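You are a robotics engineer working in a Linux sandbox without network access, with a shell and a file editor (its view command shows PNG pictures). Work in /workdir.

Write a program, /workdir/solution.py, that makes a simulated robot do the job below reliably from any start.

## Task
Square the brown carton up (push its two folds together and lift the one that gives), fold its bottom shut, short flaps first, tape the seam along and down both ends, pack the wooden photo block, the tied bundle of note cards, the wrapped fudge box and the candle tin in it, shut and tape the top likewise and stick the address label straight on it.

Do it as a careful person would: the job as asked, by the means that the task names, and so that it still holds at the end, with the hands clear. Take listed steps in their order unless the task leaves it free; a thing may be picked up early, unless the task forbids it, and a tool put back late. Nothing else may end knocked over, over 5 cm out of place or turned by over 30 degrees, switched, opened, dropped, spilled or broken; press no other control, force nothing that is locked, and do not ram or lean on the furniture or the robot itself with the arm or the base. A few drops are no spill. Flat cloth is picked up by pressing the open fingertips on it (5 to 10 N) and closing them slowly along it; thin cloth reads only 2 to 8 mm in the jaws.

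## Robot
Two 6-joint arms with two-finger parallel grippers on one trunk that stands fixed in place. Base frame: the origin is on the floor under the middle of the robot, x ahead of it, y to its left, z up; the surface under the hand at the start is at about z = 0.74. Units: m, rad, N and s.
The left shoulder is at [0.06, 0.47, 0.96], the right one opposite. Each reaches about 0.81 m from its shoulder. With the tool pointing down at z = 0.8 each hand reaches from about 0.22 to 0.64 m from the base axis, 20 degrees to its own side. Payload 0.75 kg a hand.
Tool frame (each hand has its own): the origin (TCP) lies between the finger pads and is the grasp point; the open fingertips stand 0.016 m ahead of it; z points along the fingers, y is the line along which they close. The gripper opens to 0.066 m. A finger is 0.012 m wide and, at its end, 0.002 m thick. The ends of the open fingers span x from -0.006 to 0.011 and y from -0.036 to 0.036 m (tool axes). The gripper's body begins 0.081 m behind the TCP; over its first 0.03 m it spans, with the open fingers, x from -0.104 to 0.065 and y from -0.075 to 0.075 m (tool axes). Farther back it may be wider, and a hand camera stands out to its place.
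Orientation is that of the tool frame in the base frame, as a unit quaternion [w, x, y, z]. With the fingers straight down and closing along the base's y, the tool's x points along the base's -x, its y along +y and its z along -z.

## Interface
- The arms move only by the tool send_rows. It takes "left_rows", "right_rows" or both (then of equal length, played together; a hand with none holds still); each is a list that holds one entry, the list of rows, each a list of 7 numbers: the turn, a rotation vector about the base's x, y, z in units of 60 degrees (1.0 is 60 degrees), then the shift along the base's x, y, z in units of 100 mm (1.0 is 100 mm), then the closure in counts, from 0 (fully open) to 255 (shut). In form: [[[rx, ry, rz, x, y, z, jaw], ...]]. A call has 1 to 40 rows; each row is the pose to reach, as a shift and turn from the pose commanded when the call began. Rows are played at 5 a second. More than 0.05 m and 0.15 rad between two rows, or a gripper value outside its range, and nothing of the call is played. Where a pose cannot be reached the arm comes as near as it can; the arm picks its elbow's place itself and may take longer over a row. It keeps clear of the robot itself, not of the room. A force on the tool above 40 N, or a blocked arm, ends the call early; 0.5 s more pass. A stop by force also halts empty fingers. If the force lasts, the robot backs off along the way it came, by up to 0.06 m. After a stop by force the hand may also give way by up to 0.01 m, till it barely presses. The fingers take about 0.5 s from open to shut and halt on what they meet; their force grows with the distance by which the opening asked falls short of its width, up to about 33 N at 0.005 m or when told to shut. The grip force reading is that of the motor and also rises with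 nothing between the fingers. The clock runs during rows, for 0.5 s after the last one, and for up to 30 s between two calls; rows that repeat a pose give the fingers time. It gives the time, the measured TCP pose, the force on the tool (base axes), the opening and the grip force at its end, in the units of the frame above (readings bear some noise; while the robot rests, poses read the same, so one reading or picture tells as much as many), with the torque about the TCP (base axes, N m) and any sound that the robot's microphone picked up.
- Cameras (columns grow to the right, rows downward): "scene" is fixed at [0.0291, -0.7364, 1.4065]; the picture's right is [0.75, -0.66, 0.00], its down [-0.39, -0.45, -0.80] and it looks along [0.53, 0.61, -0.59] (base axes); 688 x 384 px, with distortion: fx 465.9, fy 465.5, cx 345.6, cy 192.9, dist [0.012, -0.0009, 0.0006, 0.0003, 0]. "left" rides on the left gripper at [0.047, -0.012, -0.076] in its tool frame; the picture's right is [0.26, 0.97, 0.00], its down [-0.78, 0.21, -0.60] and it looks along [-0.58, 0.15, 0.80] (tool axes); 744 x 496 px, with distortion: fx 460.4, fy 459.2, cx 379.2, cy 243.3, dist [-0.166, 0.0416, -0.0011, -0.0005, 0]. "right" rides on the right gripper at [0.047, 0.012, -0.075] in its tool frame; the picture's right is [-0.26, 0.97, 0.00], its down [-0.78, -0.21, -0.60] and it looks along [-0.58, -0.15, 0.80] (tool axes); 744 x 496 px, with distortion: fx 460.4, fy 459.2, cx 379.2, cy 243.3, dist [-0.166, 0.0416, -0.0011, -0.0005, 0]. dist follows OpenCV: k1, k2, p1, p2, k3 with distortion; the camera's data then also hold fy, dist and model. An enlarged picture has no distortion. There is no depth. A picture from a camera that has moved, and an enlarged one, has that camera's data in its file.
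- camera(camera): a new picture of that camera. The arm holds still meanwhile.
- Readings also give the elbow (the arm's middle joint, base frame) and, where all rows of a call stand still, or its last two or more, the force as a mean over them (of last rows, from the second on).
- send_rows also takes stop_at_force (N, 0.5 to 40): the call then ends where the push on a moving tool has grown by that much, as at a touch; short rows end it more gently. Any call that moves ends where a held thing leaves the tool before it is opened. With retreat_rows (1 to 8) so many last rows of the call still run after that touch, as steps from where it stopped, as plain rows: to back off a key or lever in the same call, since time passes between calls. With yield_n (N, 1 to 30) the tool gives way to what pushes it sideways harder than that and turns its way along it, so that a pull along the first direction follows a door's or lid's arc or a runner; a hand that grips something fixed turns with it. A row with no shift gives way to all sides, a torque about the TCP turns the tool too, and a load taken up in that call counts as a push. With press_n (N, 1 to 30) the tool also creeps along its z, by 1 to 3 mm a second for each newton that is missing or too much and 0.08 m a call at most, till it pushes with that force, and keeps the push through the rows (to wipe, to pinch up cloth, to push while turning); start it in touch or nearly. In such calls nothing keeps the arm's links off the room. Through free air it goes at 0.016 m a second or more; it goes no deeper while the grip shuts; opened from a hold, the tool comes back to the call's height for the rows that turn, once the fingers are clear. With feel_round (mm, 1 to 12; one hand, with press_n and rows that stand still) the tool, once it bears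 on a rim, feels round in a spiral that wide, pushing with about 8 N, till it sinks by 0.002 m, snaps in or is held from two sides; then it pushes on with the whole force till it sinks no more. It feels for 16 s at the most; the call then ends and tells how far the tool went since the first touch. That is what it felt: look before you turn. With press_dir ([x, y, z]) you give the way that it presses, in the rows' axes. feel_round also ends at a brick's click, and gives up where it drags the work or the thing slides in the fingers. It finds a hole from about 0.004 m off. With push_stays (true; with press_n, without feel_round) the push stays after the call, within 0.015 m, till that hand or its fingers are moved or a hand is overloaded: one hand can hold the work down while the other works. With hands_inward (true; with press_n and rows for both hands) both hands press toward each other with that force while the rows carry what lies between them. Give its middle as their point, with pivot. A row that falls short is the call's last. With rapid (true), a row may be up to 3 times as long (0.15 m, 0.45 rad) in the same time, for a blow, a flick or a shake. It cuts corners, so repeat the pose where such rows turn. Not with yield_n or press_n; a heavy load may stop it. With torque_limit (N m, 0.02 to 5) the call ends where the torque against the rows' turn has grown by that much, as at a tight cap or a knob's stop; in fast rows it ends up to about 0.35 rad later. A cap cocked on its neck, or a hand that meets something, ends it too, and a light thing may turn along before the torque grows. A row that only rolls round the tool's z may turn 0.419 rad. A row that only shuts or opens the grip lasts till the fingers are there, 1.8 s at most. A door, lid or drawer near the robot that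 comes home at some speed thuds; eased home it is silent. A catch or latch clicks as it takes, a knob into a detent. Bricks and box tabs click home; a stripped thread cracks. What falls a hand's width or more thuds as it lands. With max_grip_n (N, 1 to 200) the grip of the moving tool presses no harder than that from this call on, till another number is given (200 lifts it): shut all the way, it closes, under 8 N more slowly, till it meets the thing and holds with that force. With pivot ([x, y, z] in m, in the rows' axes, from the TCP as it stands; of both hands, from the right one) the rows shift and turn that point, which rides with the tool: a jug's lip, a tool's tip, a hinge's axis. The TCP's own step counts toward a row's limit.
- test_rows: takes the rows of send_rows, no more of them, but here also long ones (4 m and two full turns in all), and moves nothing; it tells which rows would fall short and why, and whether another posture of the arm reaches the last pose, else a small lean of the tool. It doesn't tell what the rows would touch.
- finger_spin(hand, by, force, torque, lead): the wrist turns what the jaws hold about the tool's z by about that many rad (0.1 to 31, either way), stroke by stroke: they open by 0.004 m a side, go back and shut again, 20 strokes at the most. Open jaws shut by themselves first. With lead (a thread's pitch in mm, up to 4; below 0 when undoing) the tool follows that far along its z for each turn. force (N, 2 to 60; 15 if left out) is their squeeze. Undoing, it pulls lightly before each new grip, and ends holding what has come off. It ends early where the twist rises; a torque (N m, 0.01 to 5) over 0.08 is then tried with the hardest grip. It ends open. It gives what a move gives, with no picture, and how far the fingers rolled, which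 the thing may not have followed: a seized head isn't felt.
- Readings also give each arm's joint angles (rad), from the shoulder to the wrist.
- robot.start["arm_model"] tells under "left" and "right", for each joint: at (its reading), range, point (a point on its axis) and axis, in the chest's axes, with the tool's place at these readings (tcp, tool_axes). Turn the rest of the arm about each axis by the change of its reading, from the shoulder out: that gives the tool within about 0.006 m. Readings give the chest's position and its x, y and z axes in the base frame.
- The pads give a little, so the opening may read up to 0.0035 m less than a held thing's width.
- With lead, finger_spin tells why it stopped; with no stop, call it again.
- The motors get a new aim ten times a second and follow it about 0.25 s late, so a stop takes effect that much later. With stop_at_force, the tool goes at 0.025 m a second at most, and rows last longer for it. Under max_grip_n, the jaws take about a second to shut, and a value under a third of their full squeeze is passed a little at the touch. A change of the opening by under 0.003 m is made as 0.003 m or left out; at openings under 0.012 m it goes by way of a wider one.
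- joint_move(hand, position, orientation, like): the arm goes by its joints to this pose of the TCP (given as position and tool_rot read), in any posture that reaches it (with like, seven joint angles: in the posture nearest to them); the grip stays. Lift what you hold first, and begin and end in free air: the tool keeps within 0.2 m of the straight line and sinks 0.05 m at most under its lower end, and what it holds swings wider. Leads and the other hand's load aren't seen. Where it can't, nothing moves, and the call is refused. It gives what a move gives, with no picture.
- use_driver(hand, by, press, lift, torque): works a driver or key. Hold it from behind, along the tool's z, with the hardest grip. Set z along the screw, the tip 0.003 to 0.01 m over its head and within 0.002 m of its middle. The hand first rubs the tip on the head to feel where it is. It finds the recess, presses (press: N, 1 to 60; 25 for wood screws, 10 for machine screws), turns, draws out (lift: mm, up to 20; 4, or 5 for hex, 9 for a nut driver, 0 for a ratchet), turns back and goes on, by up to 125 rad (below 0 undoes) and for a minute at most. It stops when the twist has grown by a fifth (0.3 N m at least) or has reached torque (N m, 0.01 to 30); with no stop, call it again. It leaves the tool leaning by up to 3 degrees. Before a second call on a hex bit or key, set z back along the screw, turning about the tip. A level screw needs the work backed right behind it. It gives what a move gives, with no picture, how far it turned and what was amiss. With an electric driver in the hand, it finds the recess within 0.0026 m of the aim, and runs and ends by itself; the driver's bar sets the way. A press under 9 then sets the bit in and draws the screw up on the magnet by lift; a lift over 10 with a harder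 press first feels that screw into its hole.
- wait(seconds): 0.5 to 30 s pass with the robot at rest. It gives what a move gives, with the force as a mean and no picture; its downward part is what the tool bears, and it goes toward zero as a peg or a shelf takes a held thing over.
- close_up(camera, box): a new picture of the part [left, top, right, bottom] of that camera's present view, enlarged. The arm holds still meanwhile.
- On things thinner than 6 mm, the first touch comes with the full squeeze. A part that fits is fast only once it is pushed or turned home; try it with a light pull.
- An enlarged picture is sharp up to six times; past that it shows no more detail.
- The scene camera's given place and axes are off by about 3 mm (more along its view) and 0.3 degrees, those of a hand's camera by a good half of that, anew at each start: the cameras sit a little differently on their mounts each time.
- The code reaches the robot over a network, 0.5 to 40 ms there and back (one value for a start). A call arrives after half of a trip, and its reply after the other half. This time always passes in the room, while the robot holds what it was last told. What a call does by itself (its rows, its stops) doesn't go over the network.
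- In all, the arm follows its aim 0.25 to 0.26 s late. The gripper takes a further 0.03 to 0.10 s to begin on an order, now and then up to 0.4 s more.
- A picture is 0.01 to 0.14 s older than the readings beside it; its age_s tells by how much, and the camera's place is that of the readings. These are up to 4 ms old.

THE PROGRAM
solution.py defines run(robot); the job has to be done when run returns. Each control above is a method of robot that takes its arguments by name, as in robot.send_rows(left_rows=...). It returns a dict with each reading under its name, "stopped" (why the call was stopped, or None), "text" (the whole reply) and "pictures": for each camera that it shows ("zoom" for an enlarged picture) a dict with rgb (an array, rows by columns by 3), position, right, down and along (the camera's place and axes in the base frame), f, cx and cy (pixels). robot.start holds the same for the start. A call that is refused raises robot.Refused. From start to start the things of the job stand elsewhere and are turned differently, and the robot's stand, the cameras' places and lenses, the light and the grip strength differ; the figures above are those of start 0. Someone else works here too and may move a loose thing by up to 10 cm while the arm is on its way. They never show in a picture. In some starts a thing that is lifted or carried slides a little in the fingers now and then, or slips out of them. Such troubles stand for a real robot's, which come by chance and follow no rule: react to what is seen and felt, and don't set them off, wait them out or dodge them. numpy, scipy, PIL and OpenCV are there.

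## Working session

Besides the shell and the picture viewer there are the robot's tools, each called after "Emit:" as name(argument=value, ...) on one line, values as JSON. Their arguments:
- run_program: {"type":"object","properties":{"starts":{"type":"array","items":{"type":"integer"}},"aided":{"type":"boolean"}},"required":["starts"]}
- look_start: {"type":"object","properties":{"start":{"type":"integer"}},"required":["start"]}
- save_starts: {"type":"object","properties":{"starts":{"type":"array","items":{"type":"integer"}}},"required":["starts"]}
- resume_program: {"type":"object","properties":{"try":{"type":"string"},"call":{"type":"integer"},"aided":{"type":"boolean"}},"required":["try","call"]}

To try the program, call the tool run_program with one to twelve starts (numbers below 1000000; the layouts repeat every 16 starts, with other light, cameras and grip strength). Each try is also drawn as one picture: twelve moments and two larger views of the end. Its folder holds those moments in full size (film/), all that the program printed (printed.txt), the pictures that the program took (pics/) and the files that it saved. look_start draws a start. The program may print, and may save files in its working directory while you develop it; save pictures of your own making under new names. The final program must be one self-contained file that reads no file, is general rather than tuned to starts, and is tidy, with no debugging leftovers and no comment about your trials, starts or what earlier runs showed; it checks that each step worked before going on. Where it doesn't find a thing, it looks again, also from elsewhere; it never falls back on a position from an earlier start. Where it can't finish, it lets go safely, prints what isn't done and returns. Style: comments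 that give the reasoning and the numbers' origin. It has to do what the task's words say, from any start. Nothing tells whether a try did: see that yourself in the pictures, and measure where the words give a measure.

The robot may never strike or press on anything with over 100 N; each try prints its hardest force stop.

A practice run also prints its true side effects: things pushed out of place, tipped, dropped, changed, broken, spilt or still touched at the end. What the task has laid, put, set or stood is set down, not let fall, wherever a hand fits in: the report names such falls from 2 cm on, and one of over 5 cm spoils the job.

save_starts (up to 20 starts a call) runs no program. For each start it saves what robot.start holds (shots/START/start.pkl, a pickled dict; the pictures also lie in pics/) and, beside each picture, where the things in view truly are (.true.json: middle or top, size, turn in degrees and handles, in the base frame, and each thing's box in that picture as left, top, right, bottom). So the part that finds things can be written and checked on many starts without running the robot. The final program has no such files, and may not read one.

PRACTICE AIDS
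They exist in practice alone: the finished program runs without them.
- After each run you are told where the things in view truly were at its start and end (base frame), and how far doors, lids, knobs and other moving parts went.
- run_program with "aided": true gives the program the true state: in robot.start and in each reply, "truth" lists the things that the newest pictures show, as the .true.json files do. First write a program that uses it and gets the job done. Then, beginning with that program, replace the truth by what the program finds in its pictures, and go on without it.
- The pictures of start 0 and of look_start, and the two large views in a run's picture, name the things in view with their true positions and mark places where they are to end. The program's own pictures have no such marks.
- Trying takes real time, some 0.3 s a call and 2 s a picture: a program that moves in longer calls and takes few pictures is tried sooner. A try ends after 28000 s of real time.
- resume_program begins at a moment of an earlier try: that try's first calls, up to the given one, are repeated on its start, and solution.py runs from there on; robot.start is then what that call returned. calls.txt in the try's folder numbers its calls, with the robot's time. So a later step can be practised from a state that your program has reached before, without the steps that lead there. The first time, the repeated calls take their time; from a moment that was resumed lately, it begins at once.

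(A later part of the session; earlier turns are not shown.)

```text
truly, parts that move: brown carton front bottom flap turns from 90 (shut) to 0 (open) degrees: 0 at the start, 0 to 90.4 on the way, 90 at the end; brown carton left bottom flap turns from 90 (shut) to 0 (open) degrees: 0 at the start, 0 to 147.6 on the way, 89.7 at the end; brown carton back bottom flap turns from 90 (shut) to 0 (open) degrees: 0 at the start, 0 to 90.4 on the way, 90 at the end; brown carton left wall turns from 90 (shut) to 0 (open) degrees: 2 at the start, 2 to 131 on the way, 90.5 at the end; brown carton back wall turns from 90 (shut) to 0 (open) degrees: 178 at the start, 49 to 178 on the way, 89.5 at the end; brown carton left top flap turns from 90 (shut) to 0 (open) degrees: 0 at the start, 0 to 148.4 on the way, 90 at the end; brown carton front top flap turns from 90 (shut) to 0 (open) degrees: 0 at the start, -106.7 to 90.4 on the way, 90.3 at the end; brown carton back top flap turns from 90 (shut) to 0 (open) degrees: 0 at the start, -105.1 to 90.4 on the way, 90.2 at the end
Trying again, as the fingers miss the candle tin.
Trying again, as the flat carton keeps moving.
Trying again, as the flat carton keeps moving.
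Trying again, as the photo block keeps moving.
Trying again, as the tape isn't on the far end.

start 114: the program ran to its end; ended at 2423 s after 859 calls; force stops 0; side effects: none; picture: runs/106_start114/film.png
truly, at the start (base frame, m): brown carton middle [0.482, -0.1, 0.742], turned -77.0 degrees; wooden photo block middle [0.345, 0.038, 0.752], turned -90.0 degrees; brown carton inside top [0.441, -0.109, 0.813], turned -77.0 degrees; tied bundle of note cards middle [0.474, 0.099, 0.75], turned -127.0 degrees; wrapped fudge box middle [0.369, 0.159, 0.757], turned -38.0 degrees; candle tin middle [0.493, 0.222, 0.757], turned 71.0 degrees; address label middle [0.643, 0.127, 0.815], turned -69.0 degrees; brown carton left bottom flap middle [0.397, -0.089, 0.748], turned to 0.0 degrees (shut 90.0, open 0.0); brown carton front bottom flap middle [0.4, -0.119, 0.742], turned to 0.0 degrees (shut 90.0, open 0.0); brown carton back bottom flap middle [0.432, -0.255, 0.751], turned to 0.0 degrees (shut 90.0, open 0.0); brown carton left wall middle [0.475, -0.07, 0.748], turned to 2.0 degrees (shut 90.0, open 0.0); brown carton right bottom flap middle [0.443, -0.283, 0.744], turned to -0.0 degrees (shut 90.0, open 0.0); brown carton back wall middle [0.514, -0.236, 0.751], turned to 178.0 degrees (shut 90.0, open 0.0); brown carton right wall middle [0.521, -0.265, 0.744], turned to 2.0 degrees (shut 90.0, open 0.0); brown carton left top flap middle [0.553, -0.052, 0.748], turned to 0.0 degrees (shut 90.0, open 0.0); brown carton front top flap middle [0.564, -0.081, 0.742], turned to 0.0 degrees (shut 90.0, open 0.0)
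truly, at the end (base frame, m): brown carton middle [0.452, -0.176, 0.79], turned -90.0 degrees; address label middle [0.378, -0.175, 0.84], turned 178.0 degrees; red tape gun middle [0.499, -0.488, 0.769], turned 22.0 degrees; brown carton right wall middle [0.381, -0.279, 0.79], turned to 88.6 degrees (shut 90.0, open 0.0); brown carton right top flap middle [0.38, -0.243, 0.834], turned to 90.0 degrees (shut 90.0, open 0.0); cardboard base middle [0.379, -0.861, 0.745], turned 80.0 degrees
truly, parts that move: brown carton left bottom flap turns from 90 (shut) to 0 (open) degrees: 0 at the start, 0 to 148.3 on the way, 89.7 at the end; brown carton front bottom flap turns from 90 (shut) to 0 (open) degrees: 0 at the start, 0 to 90.3 on the way, 90 at the end; brown carton back bottom flap turns from 90 (shut) to 0 (open) degrees: 0 at the start, 0 to 90.3 on the way, 90 at the end; brown carton left wall turns from 90 (shut) to 0 (open) degrees: 2 at the start, 2 to 130.8 on the way, 88.6 at the end; brown carton right bottom flap turns from 90 (shut) to 0 (open) degrees: -0 at the start, -0.1 to 148.1 on the way, 89.7 at the end; brown carton back wall turns from 90 (shut) to 0 (open) degrees: 178 at the start, 49.2 to 178 on the way, 91.4 at the end; brown carton right wall turns from 90 (shut) to 0 (open) degrees: 2 at the start, 2 to 130.8 on the way, 88.6 at the end; brown carton left top flap turns from 90 (shut) to 0 (open) degrees: 0 at the start, 0 to 148 on the way, 90 at the end

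start 115: the program ran to its end; ended at 2416 s after 854 calls; force stops 0; side effects: none; picture: runs/106_start115/film.png
truly, at the start (base frame, m): brown carton middle [0.33, -0.244, 0.742], turned -85.0 degrees; wooden photo block middle [0.36, -0.028, 0.752], turned -15.0 degrees; brown carton inside top [0.288, -0.248, 0.813], turned -85.0 degrees; tied bundle of note cards middle [0.475, -0.039, 0.75], turned -48.0 degrees; wrapped fudge box middle [0.324, 0.067, 0.757], turned 96.0 degrees; candle tin middle [0.424, 0.082, 0.757], turned 16.0 degrees; address label middle [0.578, -0.054, 0.815], turned -99.0 degrees; brown carton back wall middle [0.342, -0.384, 0.751], turned to 178.0 degrees (shut 90.0, open 0.0); brown carton left wall middle [0.327, -0.214, 0.748], turned to 2.0 degrees (shut 90.0, open 0.0); brown carton back bottom flap middle [0.258, -0.391, 0.751], turned to 0.0 degrees (shut 90.0, open 0.0); brown carton front bottom flap middle [0.246, -0.251, 0.742], turned to 0.0 degrees (shut 90.0, open 0.0); brown carton back top flap middle [0.425, -0.377, 0.751], turned to 0.0 degrees (shut 90.0, open 0.0); brown carton left bottom flap middle [0.248, -0.221, 0.748], turned to 0.0 degrees (shut 90.0, open 0.0); brown carton front top flap middle [0.413, -0.237, 0.742], turned to 0.0 degrees (shut 90.0, open 0.0); brown carton left top flap middle [0.407, -0.208, 0.748], turned to 0.0 degrees (shut 90.0, open 0.0); label feeder middle [0.604, -0.057, 0.777], turned -99.0 degrees
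truly, at the end (base frame, m): brown carton middle [0.396, -0.23, 0.79], turned -68.0 degrees; address label middle [0.328, -0.259, 0.84], turned -161.0 degrees; brown carton right top flap middle [0.354, -0.32, 0.834], turned to 90.0 degrees (shut 90.0, open 0.0); brown carton right wall middle [0.368, -0.353, 0.79], turned to 89.0 degrees (shut 90.0, open 0.0); brown carton back top flap middle [0.297, -0.273, 0.838], turned to 90.2 degrees (shut 90.0, open 0.0); brown carton back wall middle [0.264, -0.287, 0.79], turned to 91.0 degrees (shut 90.0, open 0.0); brown carton front top flap middle [0.363, -0.244, 0.838], turned to 90.3 degrees (shut 90.0, open 0.0); red tape gun middle [0.523, -0.706, 0.769], turned 0.0 degrees; brown carton left top flap middle [0.305, -0.197, 0.834], turned to 90.0 degrees (shut 90.0, open 0.0)
truly, parts that move: brown carton back wall turns from 90 (shut) to 0 (open) degrees: 178 at the start, 47.3 to 178 on the way, 91 at the end; brown carton left wall turns from 90 (shut) to 0 (open) degrees: 2 at the start, 2 to 132.7 on the way, 89 at the end; brown carton back bottom flap turns from 90 (shut) to 0 (open) degrees: 0 at the start, 0 to 90.3 on the way, 90 at the end; brown carton front bottom flap turns from 90 (shut) to 0 (open) degrees: 0 at the start, 0 to 90.3 on the way, 90 at the end; brown carton back top flap turns from 90 (shut) to 0 (open) degrees: 0 at the start, -104.1 to 90.4 on the way, 90.2 at the end; brown carton left bottom flap turns from 90 (shut) to 0 (open) degrees: 0 at the start, 0 to 148.2 on the way, 89.7 at the end; brown carton front top flap turns from 90 (shut) to 0 (open) degrees: 0 at the start, -107.5 to 90.3 on the way, 90.3 at the end; brown carton left top flap turns from 90 (shut) to 0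 (open) degrees: 0 at the start, 0 to 148 on the way, 90 at the end
Trying again, as a move ended early: stopped in row 3 (right hand): the held thing left the tool; the commanded pose is now the measured one.

start 116: the program ran to its end; ended at 2082 s after 742 calls; force stops 0; side effects: gift candle on the floor; gift candle was dropped, not set down; picture: runs/106_start116/film.png
truly, at the start (base frame, m): brown carton middle [0.428, -0.221, 0.742], turned -71.0 degrees; wooden photo block middle [0.412, 0.171, 0.752], turned -85.0 degrees; brown carton inside top [0.388, -0.234, 0.813], turned -71.0 degrees; tied bundle of note cards middle [0.368, -0.044, 0.75], turned 19.0 degrees; wrapped fudge box middle [0.339, 0.067, 0.757], turned -98.0 degrees; candle tin middle [0.306, 0.181, 0.757], turned 35.0 degrees; address label middle [0.572, 0.096, 0.815], turned -78.0 degrees; brown carton back bottom flap middle [0.393, -0.38, 0.751], turned to 0.0 degrees (shut 90.0, open 0.0); brown carton back wall middle [0.472, -0.353, 0.751], turned to 178.0 degrees (shut 90.0, open 0.0); brown carton front bottom flap middle [0.348, -0.247, 0.742], turned to 0.0 degrees (shut 90.0, open 0.0); brown carton left bottom flap middle [0.342, -0.218, 0.748], turned to 0.0 degrees (shut 90.0, open 0.0); brown carton left wall middle [0.418, -0.192, 0.748], turned to 2.0 degrees (shut 90.0, open 0.0); brown carton back top flap middle [0.552, -0.326, 0.751], turned to 0.0 degrees (shut 90.0, open 0.0); brown carton front top flap middle [0.507, -0.194, 0.742], turned to 0.0 degrees (shut 90.0, open 0.0); brown carton left top flap middle [0.494, -0.167, 0.748], turned to 0.0 degrees (shut 90.0, open 0.0); carton leaflet middle [0.725, -0.278, 0.873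], turned -91.0 degrees
truly, at the end (base frame, m): brown carton middle [0.444, -0.223, 0.79], turned -51.0 degrees; wooden photo block middle [0.344, -0.214, 0.759], turned -50.0 degrees; brown carton inside top [0.389, -0.269, 0.748], turned -51.0 degrees; tied bundle of note cards middle [0.435, -0.322, 0.757], turned -51.0 degrees; wrapped fudge box middle [0.417, -0.247, 0.761], turned 129.0 degrees; address label middle [0.572, 0.096, 0.815], turned -78.0 degrees; brown carton back top flap middle [0.31, -0.336, 0.855], turned to -60.9 degrees (shut 90.0, open 0.0); brown carton right top flap middle [0.454, -0.349, 0.87], turned to -1.0 degrees (shut 90.0, open 0.0); brown carton back wall middle [0.335, -0.316, 0.79], turned to 91.2 degrees (shut 90.0, open 0.0); red tape gun middle [0.506, -0.603, 0.769], turned 6.0 degrees; brown carton right wall middle [0.454, -0.349, 0.79], turned to 88.8 degrees (shut 90.0, open 0.0); brown carton left top flap middle [0.325, -0.191, 0.87], turned to 0.0 degrees (shut 90.0, open 0.0); brown carton back bottom flap middle [0.362, -0.294, 0.742], turned to 90.0 degrees (shut 90.0, open 0.0); cardboard base middle [0.374, -0.861, 0.745], turned 76.0 degrees; brown carton right bottom flap middle [0.431, -0.322, 0.745], turned to 89.7 degrees (shut 90.0, open 0.0)
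truly, parts that move: brown carton back bottom flap turns from 90 (shut) to 0 (open) degrees: 0 at the start, 0 to 90.3 on the way, 90 at the end; brown carton back wall turns from 90 (shut) to 0 (open) degrees: 178 at the start, 48.1 to 178 on the way, 91.2 at the end; brown carton front bottom flap turns from 90 (shut) to 0 (open) degrees: 0 at the start, 0 to 90.3 on the way, 90 at the end; brown carton left bottom flap turns from 90 (shut) to 0 (open) degrees: 0 at the start, 0 to 148.1 on the way, 89.7 at the end; brown carton left wall turns from 90 (shut) to 0 (open) degrees: 2 at the start, 2 to 131.9 on the way, 88.8 at the end; brown carton back top flap turns from 90 (shut) to 0 (open) degrees: 0 at the start, -104.8 to 3.2 on the way, -60.9 at the end; brown carton front top flap turns from 90 (shut) to 0 (open) degrees: 0 at the start, -111.1 to 0.9 on the way, -64.7 at the end; brown carton left top flap turns from 90 (shut) to 0 (open) degrees: 0 at the start, 0 to 0 on the way, 0 at the end
Trying again, as the flat carton keeps moving.
Trying again, as the flat carton keeps moving.
Trying again, as a move ended early: stopped in row 3 (left hand): the held thing left the tool; the commanded pose is now the measured one.
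Trying again, as a move ended early: stopped in row 5 (left hand): the held thing left the tool; the commanded pose is now the measured one.
Trying again, as a move ended early: stopped in row 5 (right hand): the held thing left the tool; the commanded pose is now the measured one.
Trying again, as the candle tin can't be found.
Trying again, as the candle tin can't be found.
Stopped, as the candle tin can't be found. Not done: packing, shutting the top, taping the top, sticking the label on, tidying up.

start 117: the program ran to its end; ended at 2303 s after 823 calls; force stops 0; side effects: none; picture: runs/106_start117/film.png
truly, at the start (base frame, m): wooden photo block middle [0.341, 0.11, 0.752], turned -27.0 degrees; brown carton inside top [0.4, -0.105, 0.813], turned -111.0 degrees; tied bundle of note cards middle [0.469, 0.076, 0.75], turned -93.0 degrees; wrapped fudge box middle [0.357, 0.246, 0.757], turned -118.0 degrees; candle tin middle [0.545, 0.282, 0.757], turned 92.0 degrees; address label middle [0.57, 0.135, 0.815], turned -103.0 degrees; brown carton back bottom flap middle [0.31, -0.22, 0.751], turned to 0.0 degrees (shut 90.0, open 0.0); brown carton front bottom flap middle [0.361, -0.09, 0.742], turned to 0.0 degrees (shut 90.0, open 0.0); brown carton back wall middle [0.388, -0.25, 0.751], turned to 178.0 degrees (shut 90.0, open 0.0); brown carton left bottom flap middle [0.375, -0.063, 0.748], turned to 0.0 degrees (shut 90.0, open 0.0); brown carton left wall middle [0.45, -0.092, 0.748], turned to 2.0 degrees (shut 90.0, open 0.0); brown carton back top flap middle [0.466, -0.281, 0.751], turned to 0.0 degrees (shut 90.0, open 0.0); brown carton front top flap middle [0.517, -0.151, 0.742], turned to 0.0 degrees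 (shut 90.0, open 0.0); brown carton left top flap middle [0.524, -0.121, 0.748], turned to 0.0 degrees (shut 90.0, open 0.0)
truly, at the end (base frame, m): brown carton middle [0.425, -0.036, 0.79], turned -46.0 degrees; tied bundle of note cards middle [0.423, -0.135, 0.757], turned -46.0 degrees; address label middle [0.371, -0.084, 0.84], turned -138.0 degrees; cardboard base middle [0.271, -0.75, 0.745], turned 97.0 degrees; red tape gun middle [0.48, -0.489, 0.769], turned 4.0 degrees
truly, parts that move: brown carton back bottom flap turns from 90 (shut) to 0 (open) degrees: 0 at the start, 0 to 90.3 on the way, 90 at the end; brown carton front bottom flap turns from 90 (shut) to 0 (open) degrees: 0 at the start, 0 to 90.3 on the way, 90 at the end; brown carton back wall turns from 90 (shut) to 0 (open) degrees: 178 at the start, 48.3 to 178 on the way, 91.1 at the end; brown carton left bottom flap turns from 90 (shut) to 0 (open) degrees: 0 at the start, 0 to 148.6 on the way, 89.7 at the end; brown carton left wall turns from 90 (shut) to 0 (open) degrees: 2 at the start, 2 to 131.7 on the way, 88.9 at the end; brown carton back top flap turns from 90 (shut) to 0 (open) degrees: 0 at the start, -106.3 to 90.4 on the way, 90.2 at the end; brown carton front top flap turns from 90 (shut) to 0 (open) degrees: 0 at the start, -105.8 to 90.3 on the way, 90.3 at the end; brown carton left top flap turns from 90 (shut) to 0 (open) degrees: 0 at the start, 0 to 149 on the way, 90 at the end
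Trying again, as the fingers miss the note cards.

start 118: the program ran to its end; ended at 2459 s after 878 calls; force stops 0; side effects: none; picture: runs/106_start118/film.png
truly, at the start (base frame, m): brown carton middle [0.457, -0.231, 0.742], turned -92.0 degrees; wooden photo block middle [0.394, -0.049, 0.752], turned -76.0 degrees; brown carton inside top [0.415, -0.23, 0.813], turned -92.0 degrees; tied bundle of note cards middle [0.498, -0.07, 0.75], turned 76.0 degrees; wrapped fudge box middle [0.428, 0.193, 0.757], turned -26.0 degrees; candle tin middle [0.486, 0.056, 0.757], turned 142.0 degrees; address label middle [0.628, 0.062, 0.815], turned -85.0 degrees; brown carton left bottom flap middle [0.378, -0.198, 0.748], turned to 0.0 degrees (shut 90.0, open 0.0); brown carton front bottom flap middle [0.373, -0.228, 0.742], turned to 0.0 degrees (shut 90.0, open 0.0); brown carton back bottom flap middle [0.368, -0.368, 0.751], turned to 0.0 degrees (shut 90.0, open 0.0); brown carton left wall middle [0.458, -0.201, 0.748], turned to 2.0 degrees (shut 90.0, open 0.0); brown carton right bottom flap middle [0.37, -0.398, 0.744], turned to -0.0 degrees (shut 90.0, open 0.0); brown carton back wall middle [0.451, -0.371, 0.751], turned to 178.0 degrees (shut 90.0, open 0.0); brown carton right wall middle [0.45, -0.402, 0.744], turned to 2.0 degrees (shut 90.0, open 0.0); brown carton left top flap middle [0.538, -0.204, 0.748], turned to 0.0 degrees (shut 90.0, open 0.0); brown carton front top flap middle [0.541, -0.235, 0.742], turned to 0.0 degrees (shut 90.0, open 0.0)
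truly, at the end (base frame, m): brown carton middle [0.455, -0.219, 0.79], turned -92.0 degrees; tied bundle of note cards middle [0.384, -0.286, 0.757], turned 89.0 degrees; address label middle [0.38, -0.216, 0.84], turned 178.0 degrees; brown carton right top flap middle [0.38, -0.284, 0.834], turned to 90.0 degrees (shut 90.0, open 0.0); brown carton right wall middle [0.38, -0.32, 0.79], turned to 88.5 degrees (shut 90.0, open 0.0); red tape gun middle [0.534, -0.608, 0.769], turned 0.0 degrees; brown carton back top flap middle [0.347, -0.218, 0.838], turned to 90.2 degrees (shut 90.0, open 0.0)
truly, parts that move: brown carton left bottom flap turns from 90 (shut) to 0 (open) degrees: 0 at the start, 0 to 148.6 on the way, 89.7 at the end; brown carton front bottom flap turns from 90 (shut) to 0 (open) degrees: 0 at the start, 0 to 90.3 on the way, 90 at the end; brown carton back bottom flap turns from 90 (shut) to 0 (open) degrees: 0 at the start, 0 to 90.4 on the way, 90 at the end; brown carton left wall turns from 90 (shut) to 0 (open) degrees: 2 at the start, 2 to 131.2 on the way, 88.5 at the end; brown carton right bottom flap turns from 90 (shut) to 0 (open) degrees: -0 at the start, -1.6 to 147.8 on the way, 89.7 at the end; brown carton back wall turns from 90 (shut) to 0 (open) degrees: 178 at the start, 48.8 to 178 on the way, 91.5 at the end; brown carton right wall turns from 90 (shut) to 0 (open) degrees: 2 at the start, 2 to 131.2 on the way, 88.5 at the end; brown carton left top flap turns from 90 (shut) to 0 (open) degrees: 0 at the start, 0 to 148.4 on the way, 90 at the end
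Trying again, as the fingers miss the note cards.

start 119: the program ran to its end; ended at 2841 s after 983 calls; force stops 0; side effects: none; picture: runs/106_start119/film.png
truly, at the start (base frame, m): brown carton middle [0.386, -0.067, 0.742], turned -82.0 degrees; wooden photo block middle [0.324, 0.089, 0.752], turned -87.0 degrees; brown carton inside top [0.345, -0.073, 0.813], turned -82.0 degrees; tied bundle of note cards middle [0.449, 0.167, 0.75], turned -148.0 degrees; wrapped fudge box middle [0.354, 0.162, 0.757], turned -88.0 degrees; candle tin middle [0.413, 0.276, 0.757], turned 54.0 degrees; address label middle [0.611, 0.119, 0.815], turned -84.0 degrees; brown carton front bottom flap middle [0.303, -0.079, 0.742], turned to 0.0 degrees (shut 90.0, open 0.0); brown carton left bottom flap middle [0.303, -0.048, 0.748], turned to 0.0 degrees (shut 90.0, open 0.0); brown carton back bottom flap middle [0.324, -0.217, 0.751], turned to 0.0 degrees (shut 90.0, open 0.0); brown carton left wall middle [0.382, -0.037, 0.748], turned to 2.0 degrees (shut 90.0, open 0.0); brown carton back wall middle [0.407, -0.205, 0.751], turned to 178.0 degrees (shut 90.0, open 0.0); brown carton right bottom flap middle [0.332, -0.246, 0.744], turned to -0.0 degrees (shut 90.0, open 0.0); brown carton right wall middle [0.411, -0.235, 0.744], turned to 2.0 degrees (shut 90.0, open 0.0); brown carton left top flap middle [0.461, -0.025, 0.748], turned to 0.0 degrees (shut 90.0, open 0.0); brown carton front top flap middle [0.469, -0.054, 0.742], turned to 0.0 degrees (shut 90.0, open 0.0)
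truly, at the end (base frame, m): brown carton middle [0.403, -0.17, 0.79], turned -88.0 degrees; address label middle [0.33, -0.172, 0.84], turned -178.0 degrees; red tape gun middle [0.459, -0.474, 0.769], turned 1.0 degrees; cardboard base middle [0.429, -0.746, 0.745], turned 86.0 degrees; brown carton right wall middle [0.335, -0.275, 0.79], turned to 89.6 degrees (shut 90.0, open 0.0); brown carton right top flap middle [0.334, -0.239, 0.834], turned to 90.1 degrees (shut 90.0, open 0.0)
truly, parts that move: brown carton front bottom flap turns from 90 (shut) to 0 (open) degrees: 0 at the start, 0 to 90.3 on the way, 90 at the end; brown carton left bottom flap turns from 90 (shut) to 0 (open) degrees: 0 at the start, 0 to 148.2 on the way, 89.7 at the end; brown carton back bottom flap turns from 90 (shut) to 0 (open) degrees: 0 at the start, 0 to 90.3 on the way, 90 at the end; brown carton left wall turns from 90 (shut) to 0 (open) degrees: 2 at the start, 2 to 131 on the way, 89.6 at the end; brown carton back wall turns from 90 (shut) to 0 (open) degrees: 178 at the start, 49 to 178 on the way, 90.4 at the end; brown carton right bottom flap turns from 90 (shut) to 0 (open) degrees: -0 at the start, -1.2 to 148.4 on the way, 89.7 at the end; brown carton right wall turns from 90 (shut) to 0 (open) degrees: 2 at the start, 2 to 93.6 on the way, 89.6 at the end; brown carton left top flap turns from 90 (shut) to 0 (open) degrees: 0 at the start, 0 to 148.9 on the way, 90.1 at the end
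Trying again, as the fingers miss the fudge box.
Trying again, as the tape gun has slid in the fingers.
Trying again, as the tape isn't on the seam.

start 120: the program ran to its end; ended at 2277 s after 802 calls; force stops 0; side effects: none; picture: runs/106_start120/film.png
truly, at the start (base frame, m): brown carton middle [0.483, -0.134, 0.742], turned -104.0 degrees; wooden photo block middle [0.383, 0.124, 0.752], turned -81.0 degrees; brown carton inside top [0.442, -0.123, 0.813], turned -104.0 degrees; tied bundle of note cards middle [0.551, 0.058, 0.75], turned 112.0 degrees; wrapped fudge box middle [0.33, -0.026, 0.757], turned -20.0 degrees; candle tin middle [0.491, 0.154, 0.757], turned -80.0 degrees; address label middle [0.603, 0.18, 0.815], turned -96.0 degrees; brown carton left bottom flap middle [0.413, -0.085, 0.748], turned to 0.0 degrees (shut 90.0, open 0.0); brown carton front bottom flap middle [0.402, -0.113, 0.742], turned to 0.0 degrees (shut 90.0, open 0.0); brown carton left wall middle [0.491, -0.104, 0.748], turned to 2.0 degrees (shut 90.0, open 0.0); brown carton back bottom flap middle [0.367, -0.248, 0.751], turned to 0.0 degrees (shut 90.0, open 0.0); label feeder middle [0.629, 0.178, 0.777], turned -96.0 degrees; brown carton right bottom flap middle [0.363, -0.278, 0.744], turned to -0.0 degrees (shut 90.0, open 0.0); brown carton left top flap middle [0.568, -0.124, 0.748], turned to 0.0 degrees (shut 90.0, open 0.0); brown carton back wall middle [0.448, -0.269, 0.751], turned to 178.0 degrees (shut 90.0, open 0.0); brown carton right wall middle [0.441, -0.298, 0.744], turned to 2.0 degrees (shut 90.0, open 0.0)
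truly, at the end (base frame, m): brown carton middle [0.432, -0.021, 0.79], turned -45.0 degrees; address label middle [0.384, -0.072, 0.84], turned -138.0 degrees; cardboard base middle [0.444, -0.804, 0.745], turned 88.0 degrees; red tape gun middle [0.555, -0.555, 0.769], turned 11.0 degrees
truly, parts that move: brown carton left bottom flap turns from 90 (shut) to 0 (open) degrees: 0 at the start, 0 to 148.1 on the way, 89.7 at the end; brown carton front bottom flap turns from 90 (shut) to 0 (open) degrees: 0 at the start, 0 to 90.4 on the way, 90 at the end; brown carton left wall turns from 90 (shut) to 0 (open) degrees: 2 at the start, 2 to 132.2 on the way, 88.9 at the end; brown carton back bottom flap turns from 90 (shut) to 0 (open) degrees: 0 at the start, 0 to 90.3 on the way, 90 at the end; brown carton right bottom flap turns from 90 (shut) to 0 (open) degrees: -0 at the start, -1.4 to 148.9 on the way, 89.7 at the end; brown carton left top flap turns from 90 (shut) to 0 (open) degrees: 0 at the start, 0 to 147.6 on the way, 90 at the end; brown carton back wall turns from 90 (shut) to 0 (open) degrees: 178 at the start, 47.8 to 178 on the way, 91.1 at the end; brown carton right wall turns from 90 (shut) to 0 (open) degrees: 2 at the start, 2 to 132.2 on the way, 88.9 at the end

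start 121: the program did not end by itself; ended at 138 s after 55 calls; force stops 0; side effects: none; picture: runs/106_start121/film.png
truly, at the start (base frame, m): brown carton middle [0.45, -0.099, 0.742], turned -90.0 degrees; wooden photo block middle [0.352, 0.093, 0.752], turned -87.0 degrees; brown carton inside top [0.408, -0.099, 0.813], turned -90.0 degrees; tied bundle of note cards middle [0.443, 0.129, 0.75], turned 171.0 degrees; wrapped fudge box middle [0.34, 0.181, 0.757], turned 23.0 degrees; candle tin middle [0.315, 0.275, 0.757], turned 67.0 degrees; address label middle [0.598, 0.122, 0.815], turned -73.0 degrees; brown carton front bottom flap middle [0.366, -0.099, 0.742], turned to 0.0 degrees (shut 90.0, open 0.0); brown carton left bottom flap middle [0.37, -0.069, 0.748], turned to 0.0 degrees (shut 90.0, open 0.0); brown carton back bottom flap middle [0.367, -0.239, 0.751], turned to 0.0 degrees (shut 90.0, open 0.0); brown carton right bottom flap middle [0.371, -0.269, 0.744], turned to -0.0 degrees (shut 90.0, open 0.0); brown carton left wall middle [0.45, -0.068, 0.748], turned to 2.0 degrees (shut 90.0, open 0.0); brown carton back wall middle [0.451, -0.238, 0.751], turned to 178.0 degrees (shut 90.0, open 0.0); brown carton right wall middle [0.451, -0.269, 0.744], turned to 2.0 degrees (shut 90.0, open 0.0); brown carton left top flap middle [0.53, -0.068, 0.748], turned to 0.0 degrees (shut 90.0, open 0.0); brown carton front top flap middle [0.534, -0.098, 0.742], turned to 0.0 degrees (shut 90.0, open 0.0)
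truly, at the end (base frame, m): brown carton middle [0.45, -0.099, 0.742], turned -90.0 degrees; wooden photo block middle [0.352, 0.093, 0.752], turned -87.0 degrees; tied bundle of note cards middle [0.443, 0.129, 0.75], turned 171.0 degrees; wrapped fudge box middle [0.34, 0.181, 0.757], turned 23.0 degrees; candle tin middle [0.315, 0.275, 0.757], turned 67.0 degrees; address label middle [0.598, 0.122, 0.815], turned -73.0 degrees; red tape gun middle [0.439, -0.436, 0.769], turned 17.0 degrees; cardboard base middle [0.509, -0.775, 0.745], turned 112.0 degrees
truly, parts that move: brown carton front bottom flap turns from 90 (shut) to 0 (open) degrees: 0 at the start, 0 to 0 on the way, 0 at the end; brown carton left bottom flap turns from 90 (shut) to 0 (open) degrees: 0 at the start, 0 to 0 on the way, 0 at the end; brown carton back bottom flap turns from 90 (shut) to 0 (open) degrees: 0 at the start, 0 to 0 on the way, 0 at the end; brown carton right bottom flap turns from 90 (shut) to 0 (open) degrees: -0 at the start, -0 to -0 on the way, -0 at the end; brown carton left wall turns from 90 (shut) to 0 (open) degrees: 2 at the start, 2 to 2 on the way, 2 at the end; brown carton back wall turns from 90 (shut) to 0 (open) degrees: 178 at the start, 178 to 178 on the way, 178 at the end; brown carton right wall turns from 90 (shut) to 0 (open) degrees: 2 at the start, 2 to 2 on the way, 2 at the end; brown carton left top flap turns from 90 (shut) to 0 (open) degrees: 0 at the start, 0 to 0 on the way, 0 at the end
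```

```bash
cd /workdir; ls runs/106_start121; cat runs/106_start121/printed.txt; tail -5 runs/106_start121/calls.txt; ls runs/106_start121/pics | tail -5; ls runs/106_start116; ls runs/106_start116/pics | wc -l
```

```text
calls.txt
film
film.png
pics
printed.txt
solution.py
51 130.8 s send_rows
52 130.8 s camera
53 132.8 s send_rows
54 132.8 s camera
55 137.8 s send_rows
063_right.png
068_right.json
068_right.png
070_right.json
070_right.png
calls.txt
film
film.png
pics
printed.txt
solution.py
230
```

View /workdir/runs/106_start116/film.png

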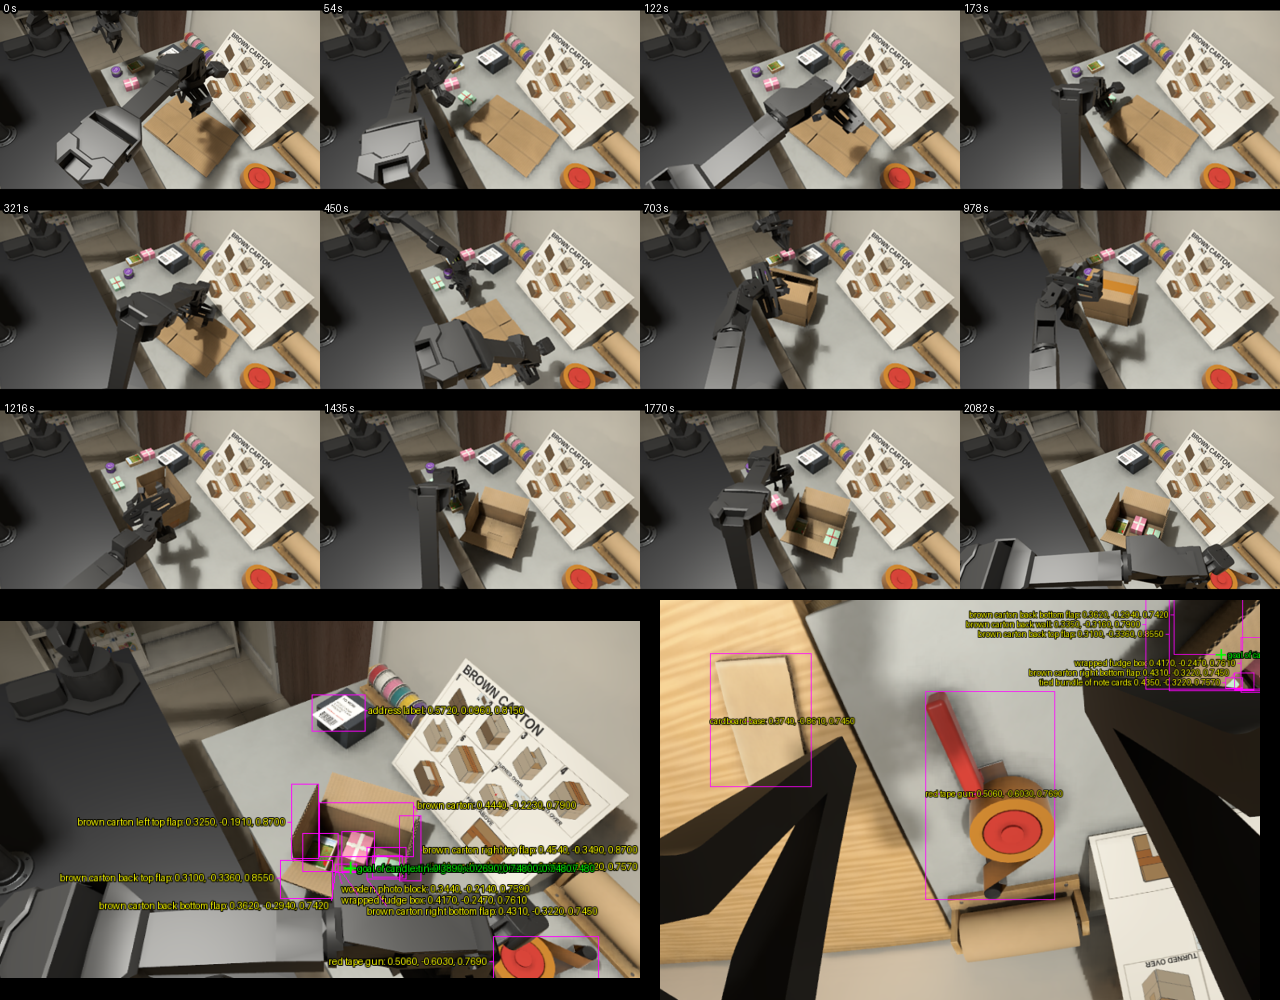

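```bash
cd /workdir && ls -la --time-style=full-iso runs/106_start121 runs/106_start121/pics | awk '{print $5,$7,$9}' | sed -n '1,12p;60,90p'; for n in 110 111 112 113 114 115 116 117 118 119 120 121; do echo $n $(stat -c %y runs/106_start$n/pics/000_scene.png | cut -c12-19) $(stat -c %y runs/106_start$n/film.png| cut -c12-19) $(stat -c %y runs/106_start$n/solution.py| cut -c12-19); done; cat runs/106_start121/calls.txt | tail -22; sed -n 40,62p runs/106_start110/calls.txt; sed -n '/^def survey/,/^def touch_table/p' src/h_bench.py
```

```text
  
  
4096 02:16:24.530172606 .
12288 02:04:55.846203534 ..
1033 00:00:00.000000000 calls.txt
4096 02:16:23.806172638 film
1282564 00:00:00.000000000 film.png
4096 02:05:57.752925754 pics
0 02:04:09.167772273 printed.txt
139741 02:04:08.855257537 solution.py
  
  
279 00:00:00.000000000 054_left.json
566316 00:00:00.000000000 054_left.png
282 00:00:00.000000000 061_right.json
384463 00:00:00.000000000 061_right.png
283 00:00:00.000000000 063_right.json
398439 00:00:00.000000000 063_right.png
279 00:00:00.000000000 068_right.json
410885 00:00:00.000000000 068_right.png
280 00:00:00.000000000 070_right.json
386678 00:00:00.000000000 070_right.png
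110 00:00:00 00:00:00 02:04:55
111 00:00:00 00:00:00 02:04:55
112 00:00:00 00:00:00 02:04:55
113 00:00:00 00:00:00 02:04:31
114 00:00:00 00:00:00 02:04:29
115 00:00:00 00:00:00 02:04:09
116 00:00:00 00:00:00 02:04:09
117 00:00:00 00:00:00 02:04:31
118 00:00:00 00:00:00 02:04:29
119 00:00:00 00:00:00 02:04:55
120 00:00:00 00:00:00 02:04:09
121 00:00:00 00:00:00 02:04:08
34 79.6 s camera
35 79.6 s close_up
36 79.6 s close_up
37 89.9 s send_rows
38 89.9 s camera
39 91.5 s send_rows
40 91.5 s camera
41 93.4 s send_rows
42 93.4 s camera
43 102.2 s send_rows
44 103.5 s send_rows
45 112.0 s send_rows
46 113.0 s send_rows
47 113.0 s camera
48 114.9 s send_rows
49 114.9 s camera
50 123.5 s send_rows
51 130.8 s send_rows
52 130.8 s camera
53 132.8 s send_rows
54 132.8 s camera
55 137.8 s send_rows
40 91.0 s camera
41 93.1 s send_rows
42 93.1 s camera
43 101.6 s send_rows
44 103.0 s send_rows
45 111.5 s send_rows
46 112.8 s send_rows
47 113.2 s camera
48 115.8 s send_rows
49 116.2 s camera
50 125.4 s send_rows
51 133.1 s send_rows
52 133.4 s camera
53 135.8 s send_rows
54 136.1 s camera
55 142.2 s send_rows
56 175.4 s send_rows
57 177.0 s send_rows
58 178.9 s send_rows
59 180.1 s send_rows
60 181.2 s send_rows
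61 182.3 s send_rows
62 183.6 s send_rows
def survey(bench):
    """Calibrate the arms and find the table and all the things."""
    slanted, steep = calibrate(bench), []
    for moved in ((0, 0, 0, 0), (-0.04, 0, -0.05, 20), (0.04, 0, -0.08, -20)):
        eyes = {side: np.add(places, moved) for side, places in SURVEY_EYES.items()}
        steep += tour(bench, eyes, lambda eye: vec(eye[0] + 0.05, eye[1], TABLE))
        bench.grey = {arm.side: table_grey([view for view in steep if view.arm is arm]) for arm in bench.arms}
        above, aside = ([Picture(view, bench.grey[view.arm.side]) for view in views] for views in (steep, slanted))
        missing = find_things(bench, above, above + aside)
        if not missing:
            return
    raise Failed(f"the {missing} can't be found")


def find_things(bench, above, around):
    """Returns the name of something that the pictures don't show, if there is any."""
    front, clear = straight_edge(above, 0.18, 0.36, (-0.55, 0.12), 0)
    edge, also = straight_edge(around, 0.05, 0.55, (front + 0.02, front + 0.35), 1)
    back, too = straight_edge(around, front + 0.3, front + 0.5, (edge - 0.68, edge - 0.38), 0)
    if min(clear, also, too) < 0.2:
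        return "table's edge"
    # The leaflet, 0.42 m wide, stands on the line `back` and leans away by 36 degrees. Other things stand behind it.
    leaflet = block(-0.012, 0.03, -0.25, 0.25, 0, 0.33).moved(pose((back, edge - 0.525, TABLE), rot_y(36 * DEG)))
    bench.front, bench.edge = front, edge
    bench.backdrop = [leaflet, block(back + 0.06, 1.2, -1.3, 0.6, TABLE, TABLE + 0.2)]
    areas = [(ware, above, (front, -0.25), (back, edge)) for ware in bench.wares]
    areas += [(bench.flat, above, (front + 0.05, -0.45), (back - 0.08, 0.05)),
              (bench.gun, above, (front + 0.22, -0.85), (back + 0.08, -0.28)),
              (bench.label, around, (front + 0.22, -0.2), (back + 0.04, edge - 0.05))]
    missing = [thing for thing, *area in areas if thing.place is None and not thing.find(*area)]
    for thing in missing:  # these get pictures of their own, round their likeliest place
        try:
            thing.place = thing.tried[0]
            bench.seek(thing)
        except Failed:
            thing.place = None
        bench.park()
    return next((thing.name for thing in missing if thing.place is None), None)


def touch_table(bench):
```

View /workdir/runs/106_start121/film.png

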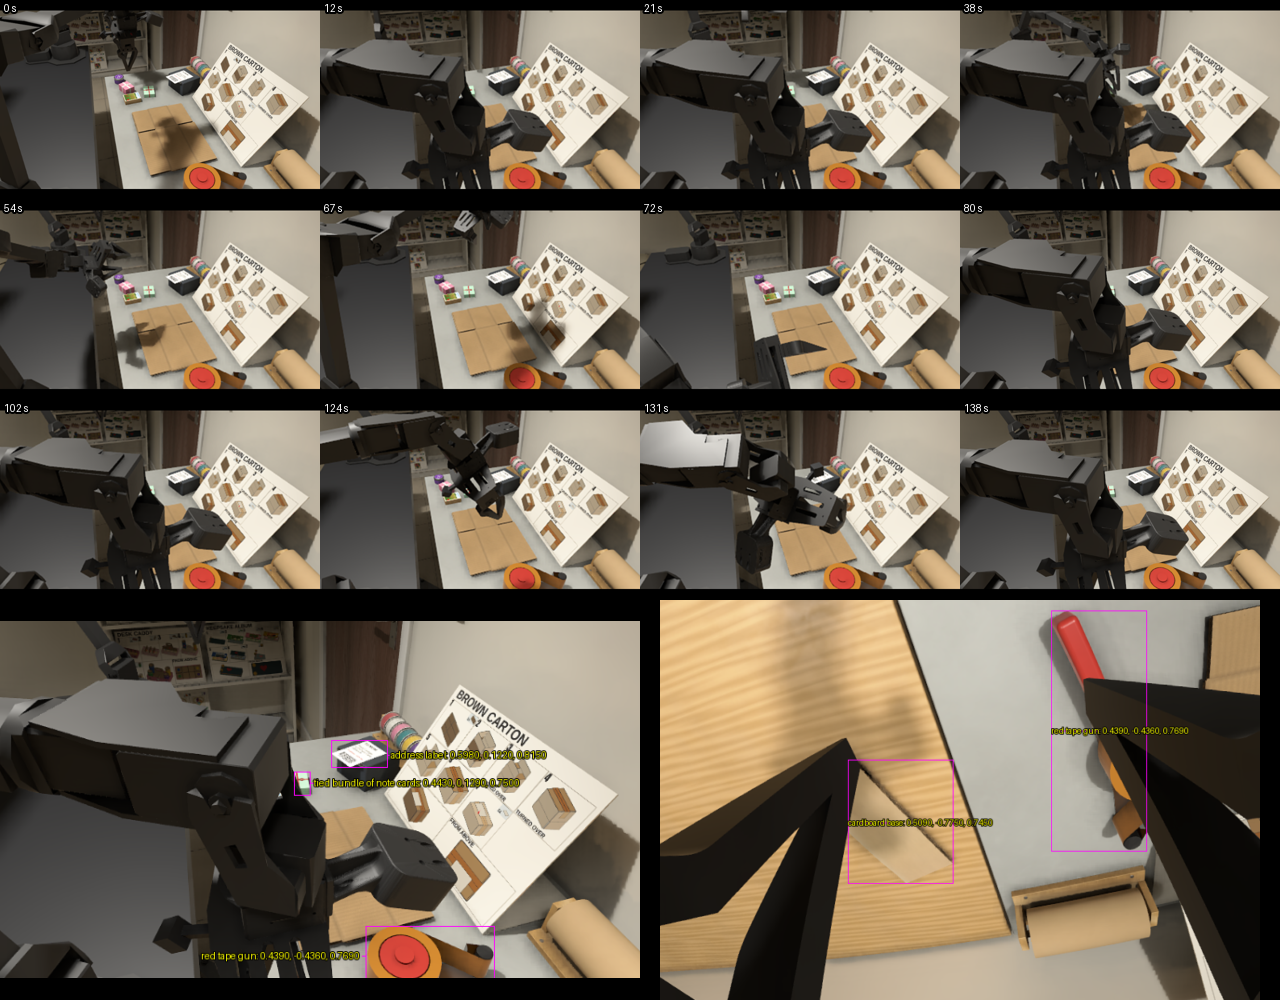

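```bash
cd /workdir && cat src/f_sight.py | sed -n 1,260p
```

```text
# Colours as steps from the table's grey in the plane (log R/G, log B/G), where light and shadow look alike:
# the step's direction and spread in degrees, and the lengths at which it begins to count, counts fully, is too long.
PAINTS = {"card": (-57, 14, 0.10, 0.22, 0.8), "mint": (-147, 28, 0.03, 0.10, 0.5), "pink": (15, 25, 0.06, 0.16, 0.7),
          "purple": (62, 20, 0.08, 0.30, 1.6), "photo": (-96, 16, 0.08, 0.30, 2.0), "red": (-4, 16, 0.25, 0.60, 2.5),
          "orange": (-66, 16, 0.55, 0.85, 2.5), "slate": (120, 30, 0.015, 0.05, 0.25)}


def sample(image, uv, fill=0.0):
    """The image's values at the pixels uv."""
    flat = np.clip(uv, -9, 9999).astype(np.float32).reshape(-1, 2)
    rows = np.resize(flat, (len(flat) // 500 + 1, 500, 2))  # remap takes no side over 32767
    out = cv2.remap(image, rows, None, cv2.INTER_LINEAR, borderValue=(fill,) * 3)
    return out.reshape((-1,) + image.shape[2:])[:len(flat)].reshape(uv.shape[:-1] + image.shape[2:])


class Picture:
    """A view made ready for searching. `grey` is the table's colour in that camera, `hidden_by` what is in the way."""

    def __init__(self, view, grey=(0, 0), hidden_by=()):
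        self.view, self.eye, self.hidden_by = view, view.T[:3, 3], list(hidden_by)
        self.image = cv2.GaussianBlur(view.rgb.astype(np.float32), (0, 0), 0.8)
        free = ~finger_mask(view, 8) if view.arm else np.ones((view.h, view.w), bool)
        self.free = cv2.erode(free.astype(np.float32), np.ones((5, 5)), borderValue=0)
        log = np.log(cv2.GaussianBlur(self.image, (0, 0), 1.0) + 4)
        self.light = log[..., 1] - np.median(log[..., 1][free])
        self.chroma = log[..., ::2] - log[..., 1:2] - np.float32(grey)
        self.paints = {}

    def paint(self, name):
        """How much each pixel looks like that paint, 0 to 1."""
        if name not in self.paints:
            length = np.linalg.norm(self.chroma, axis=2)
            if name == "light":
                like = np.clip((self.light + 1.4) / 1.7, 0, 1)
            elif name == "edge":
                layers = np.dstack([self.light, 1.5 * self.chroma])
                slope = np.linalg.norm(np.dstack(np.gradient(layers, axis=(0, 1))), axis=2)
                like = cv2.GaussianBlur(np.clip(slope / 0.05 - 0.4, 0, 1), (0, 0), 1.5)
            else:
                way, spread, some, full, most = PAINTS[name]
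                off = wrap(np.arctan2(self.chroma[..., 1], self.chroma[..., 0]) / DEG - way, 360) / spread
                like = np.exp(-off ** 4 / 2) * np.interp(length, (some, full, most, most * 1.2), (0, 1, 1, 0))
            if name == "mint":  # so pale a colour is lost where the green channel is at its limit
                like = np.maximum(like, 0.8 * np.clip((self.image[..., 1] - 244) / 6, 0, 1))
            self.paints[name] = like.astype(np.float32)
        return self.paints[name]

    def pixels(self, points):
        """Where the points show, and whether they do."""
        uv = self.view.project(points)
        seen = (sample(self.free, uv) > 0.99) & ((points - self.eye) @ self.view.T[:3, 2] > 0.03)
        for solid in self.hidden_by:
            seen &= ~solid.hides(self.eye, points.reshape(-1, 3)).reshape(seen.shape)
        return uv, seen

    def contrast(self, ends, reach):
        """For pieces of line in the picture: their normals, and the edge strength at offsets along these."""
        along = ends[:, 1] - ends[:, 0]
        normal = np.c_[-along[:, 1], along[:, 0]] / (np.linalg.norm(along, axis=1, keepdims=True) + 1e-9)
        offsets = np.arange(-reach - 1, reach + 1.01, 0.5)
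        points = ends[:, :1] + along[:, None] * np.linspace(0.1, 0.9, 7)[:, None]
        uv = points[:, :, None] + normal[:, None, None] * offsets[:, None]
        # Averaging along the piece wipes out grain and print. Steps count relative to the brightness, so that
        # they are the same in a shadow; a step in colour counts more, as no shadow makes one.
        rgb = sample(self.image, uv).mean(1)
        step = (rgb[:, 4:] - rgb[:, :-4]) / (rgb[:, 4:] + rgb[:, :-4] + 24) * 2
        grey = step.mean(2)
        strength = np.sqrt(grey ** 2 + 4 * ((step - grey[..., None]) ** 2).sum(2))
        return normal, offsets[2:-2], strength * (sample(self.free, uv[:, 3, 2:-2]) > 0.99)


def table_grey(views):
    """The table's colour in these views of one camera: the commonest nearly grey colour at its level."""
    spots = np.stack(np.meshgrid(np.arange(0.3, 0.6, 0.004), np.arange(-0.6, 0.15, 0.004), [TABLE]), -1).reshape(-1, 3)
    colours = []
    for view in views:
        picture = Picture(view)
        uv, seen = picture.pixels(spots)
        colours.append(sample(picture.chroma, uv[seen])[sample(picture.light, uv[seen]) > -0.3])
    counts, r, b = np.histogram2d(*np.concatenate(colours).T, bins=(60, 40), range=((-0.3, 0.3), (-0.22, 0.18)))
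    i, j = np.unravel_index(cv2.GaussianBlur(counts, (0, 0), 1.5).argmax(), counts.shape)
    return vec(r[i], b[j]) + 0.005


def colour_match(pictures, spots, places):
    """For each place (x, y, yaw): how well the spots, a list of (paint, weight, points), look as they should."""
    score = np.zeros(len(places))
    for paint, weight, p in spots:
        points = spread_out(p, places)
        like, count = np.zeros(points.shape[:2]), np.zeros(points.shape[:2])
        for picture in pictures:
            uv, seen = picture.pixels(points)
            like += sample(picture.paint(paint), uv) * seen
            count += seen
        score += weight * like.sum(1) / (count.sum(1) + 0.15 * len(p))  # a place that is barely seen scores little
    return score


def search(pictures, spots, low, high, step, tried=()):
    """The place between `low` and `high`, off those tried, with the best colour match, on finer and finer grids."""
    low, high, step = vec(*low), vec(*high), vec(*step)
    for _ in range(3):
        axes = [np.linspace(a, b, math.ceil((b - a) / d - 1e-6) + 1) for a, b, d in zip(low, high, step)]
        places = np.stack(np.meshgrid(*axes), -1).reshape(-1, 3)
        score = np.concatenate([colour_match(pictures, spots, places[i:i + 3000]) for i in range(0, len(places), 3000)])
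        for place in tried:
            score -= np.linalg.norm((places - place)[:, :2], axis=1) < 0.035
        best = places[score.argmax()]
        low, high, step = best - step * (high > low), best + step * (high > low), step / 2.5
    return best


def edge_misses(picture, variants, width, only=None, step=0.012):
    """Compare the edges of variants[0], a list of solids, with the picture, out to about `width` (m) beside them.

    Gives for each piece of edge in sight: how far off the picture shows it (pixels), how clearly (0 to 1), the
    width in pixels, and how far it moves in each of the other variants.
    """
    parts = variants[0]
    own = [part.edges(picture.eye, step)[:None if only is None or k in only else 0] / part.half
           for k, part in enumerate(parts)]
    index = np.repeat(np.arange(len(parts)), [len(e) for e in own])
    ends = np.array([np.concatenate([apply(q.T, e * q.half) for q, e in zip(v, own)]) for v in variants])
    uv, seen = picture.pixels(ends[0])
    middle = ends[0].mean(1)
    keep = seen.all(1) & (np.linalg.norm(uv[:, 1] - uv[:, 0], axis=1) > 3)
    for k, part in enumerate(parts):
        keep &= (index == k) | ~part.grown(-0.0005).hides(picture.eye, middle)
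    if not keep.any():
        return np.zeros(0), np.zeros(0), np.zeros(0), np.zeros((0, len(variants) - 1))
    sigma = np.maximum(width * picture.view.K[0, 0] / np.linalg.norm(middle[keep] - picture.eye, axis=1), 1.2)
    normal, offsets, strength = picture.contrast(uv[keep], math.ceil(min(2.5 * sigma.max(), 60)))
    peak = (strength >= np.roll(strength, 1, 1)) & (strength >= np.roll(strength, -1, 1))
    peak[:, [0, -1]] = False
    merit = peak * strength ** 2 / (strength ** 2 + 0.12 ** 2) * np.exp(-(offsets / sigma[:, None]) ** 2 / 2)
    rows, at = np.arange(len(merit)), np.clip(merit.argmax(1), 1, len(offsets) - 2)
    a, b, c = (strength[rows, at + k] for k in (-1, 0, 1))
    miss = offsets[at] + np.clip(0.25 * (c - a) / np.maximum(2 * b - a - c, 1e-6), -0.25, 0.25)
    moved = picture.view.project(ends[:, keep].mean(2))
    return miss, merit[rows, at], sigma, ((moved[1:] - moved[0]) * normal).sum(2).T


def edge_marks(pictures, parts, width, only=None):
    """For each piece of the parts' edges in sight, how clearly the pictures show it: 0 to 1."""
    return np.minimum(np.concatenate([edge_misses(picture, [parts], width, only)[1] for picture in pictures]) / 0.4, 1)


class Fit:
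    """Fits the edges of model(p), a list of solids, to pictures, starting at a guess for p with this spread.

    The band in which edges are looked for shrinks from `reach` to about a pixel.
    """

    def __init__(self, pictures, model, guess, spread, reach=0.006):
        guess, spread = np.array(guess, float), np.array(spread, float)
        self.p = guess.copy()
        for width in np.r_[np.geomspace(reach, 0.0012, 7), 0.0012]:
            variants = [model(self.p)] + [model(self.p + 1e-4 * e) for e in np.eye(len(guess))]
            H, g = np.diag(spread ** -2), (guess - self.p) / spread ** 2
            for picture in pictures:
                miss, merit, sigma, J = edge_misses(picture, variants, width)
                weighted = J.T * merit / sigma ** 2 / 1e-4
                H, g = H + weighted @ J / 1e-4, g + weighted @ miss
            self.p = self.p + np.linalg.solve(H, g)
        marks = edge_marks(pictures, model(self.p), 0.0012)
        self.support = marks.sum() / (len(marks) + 3)  # the share of the edges that show; little if few are in sight


def best_of(fits):
    return max(fits, key=lambda fit: fit.support)
```

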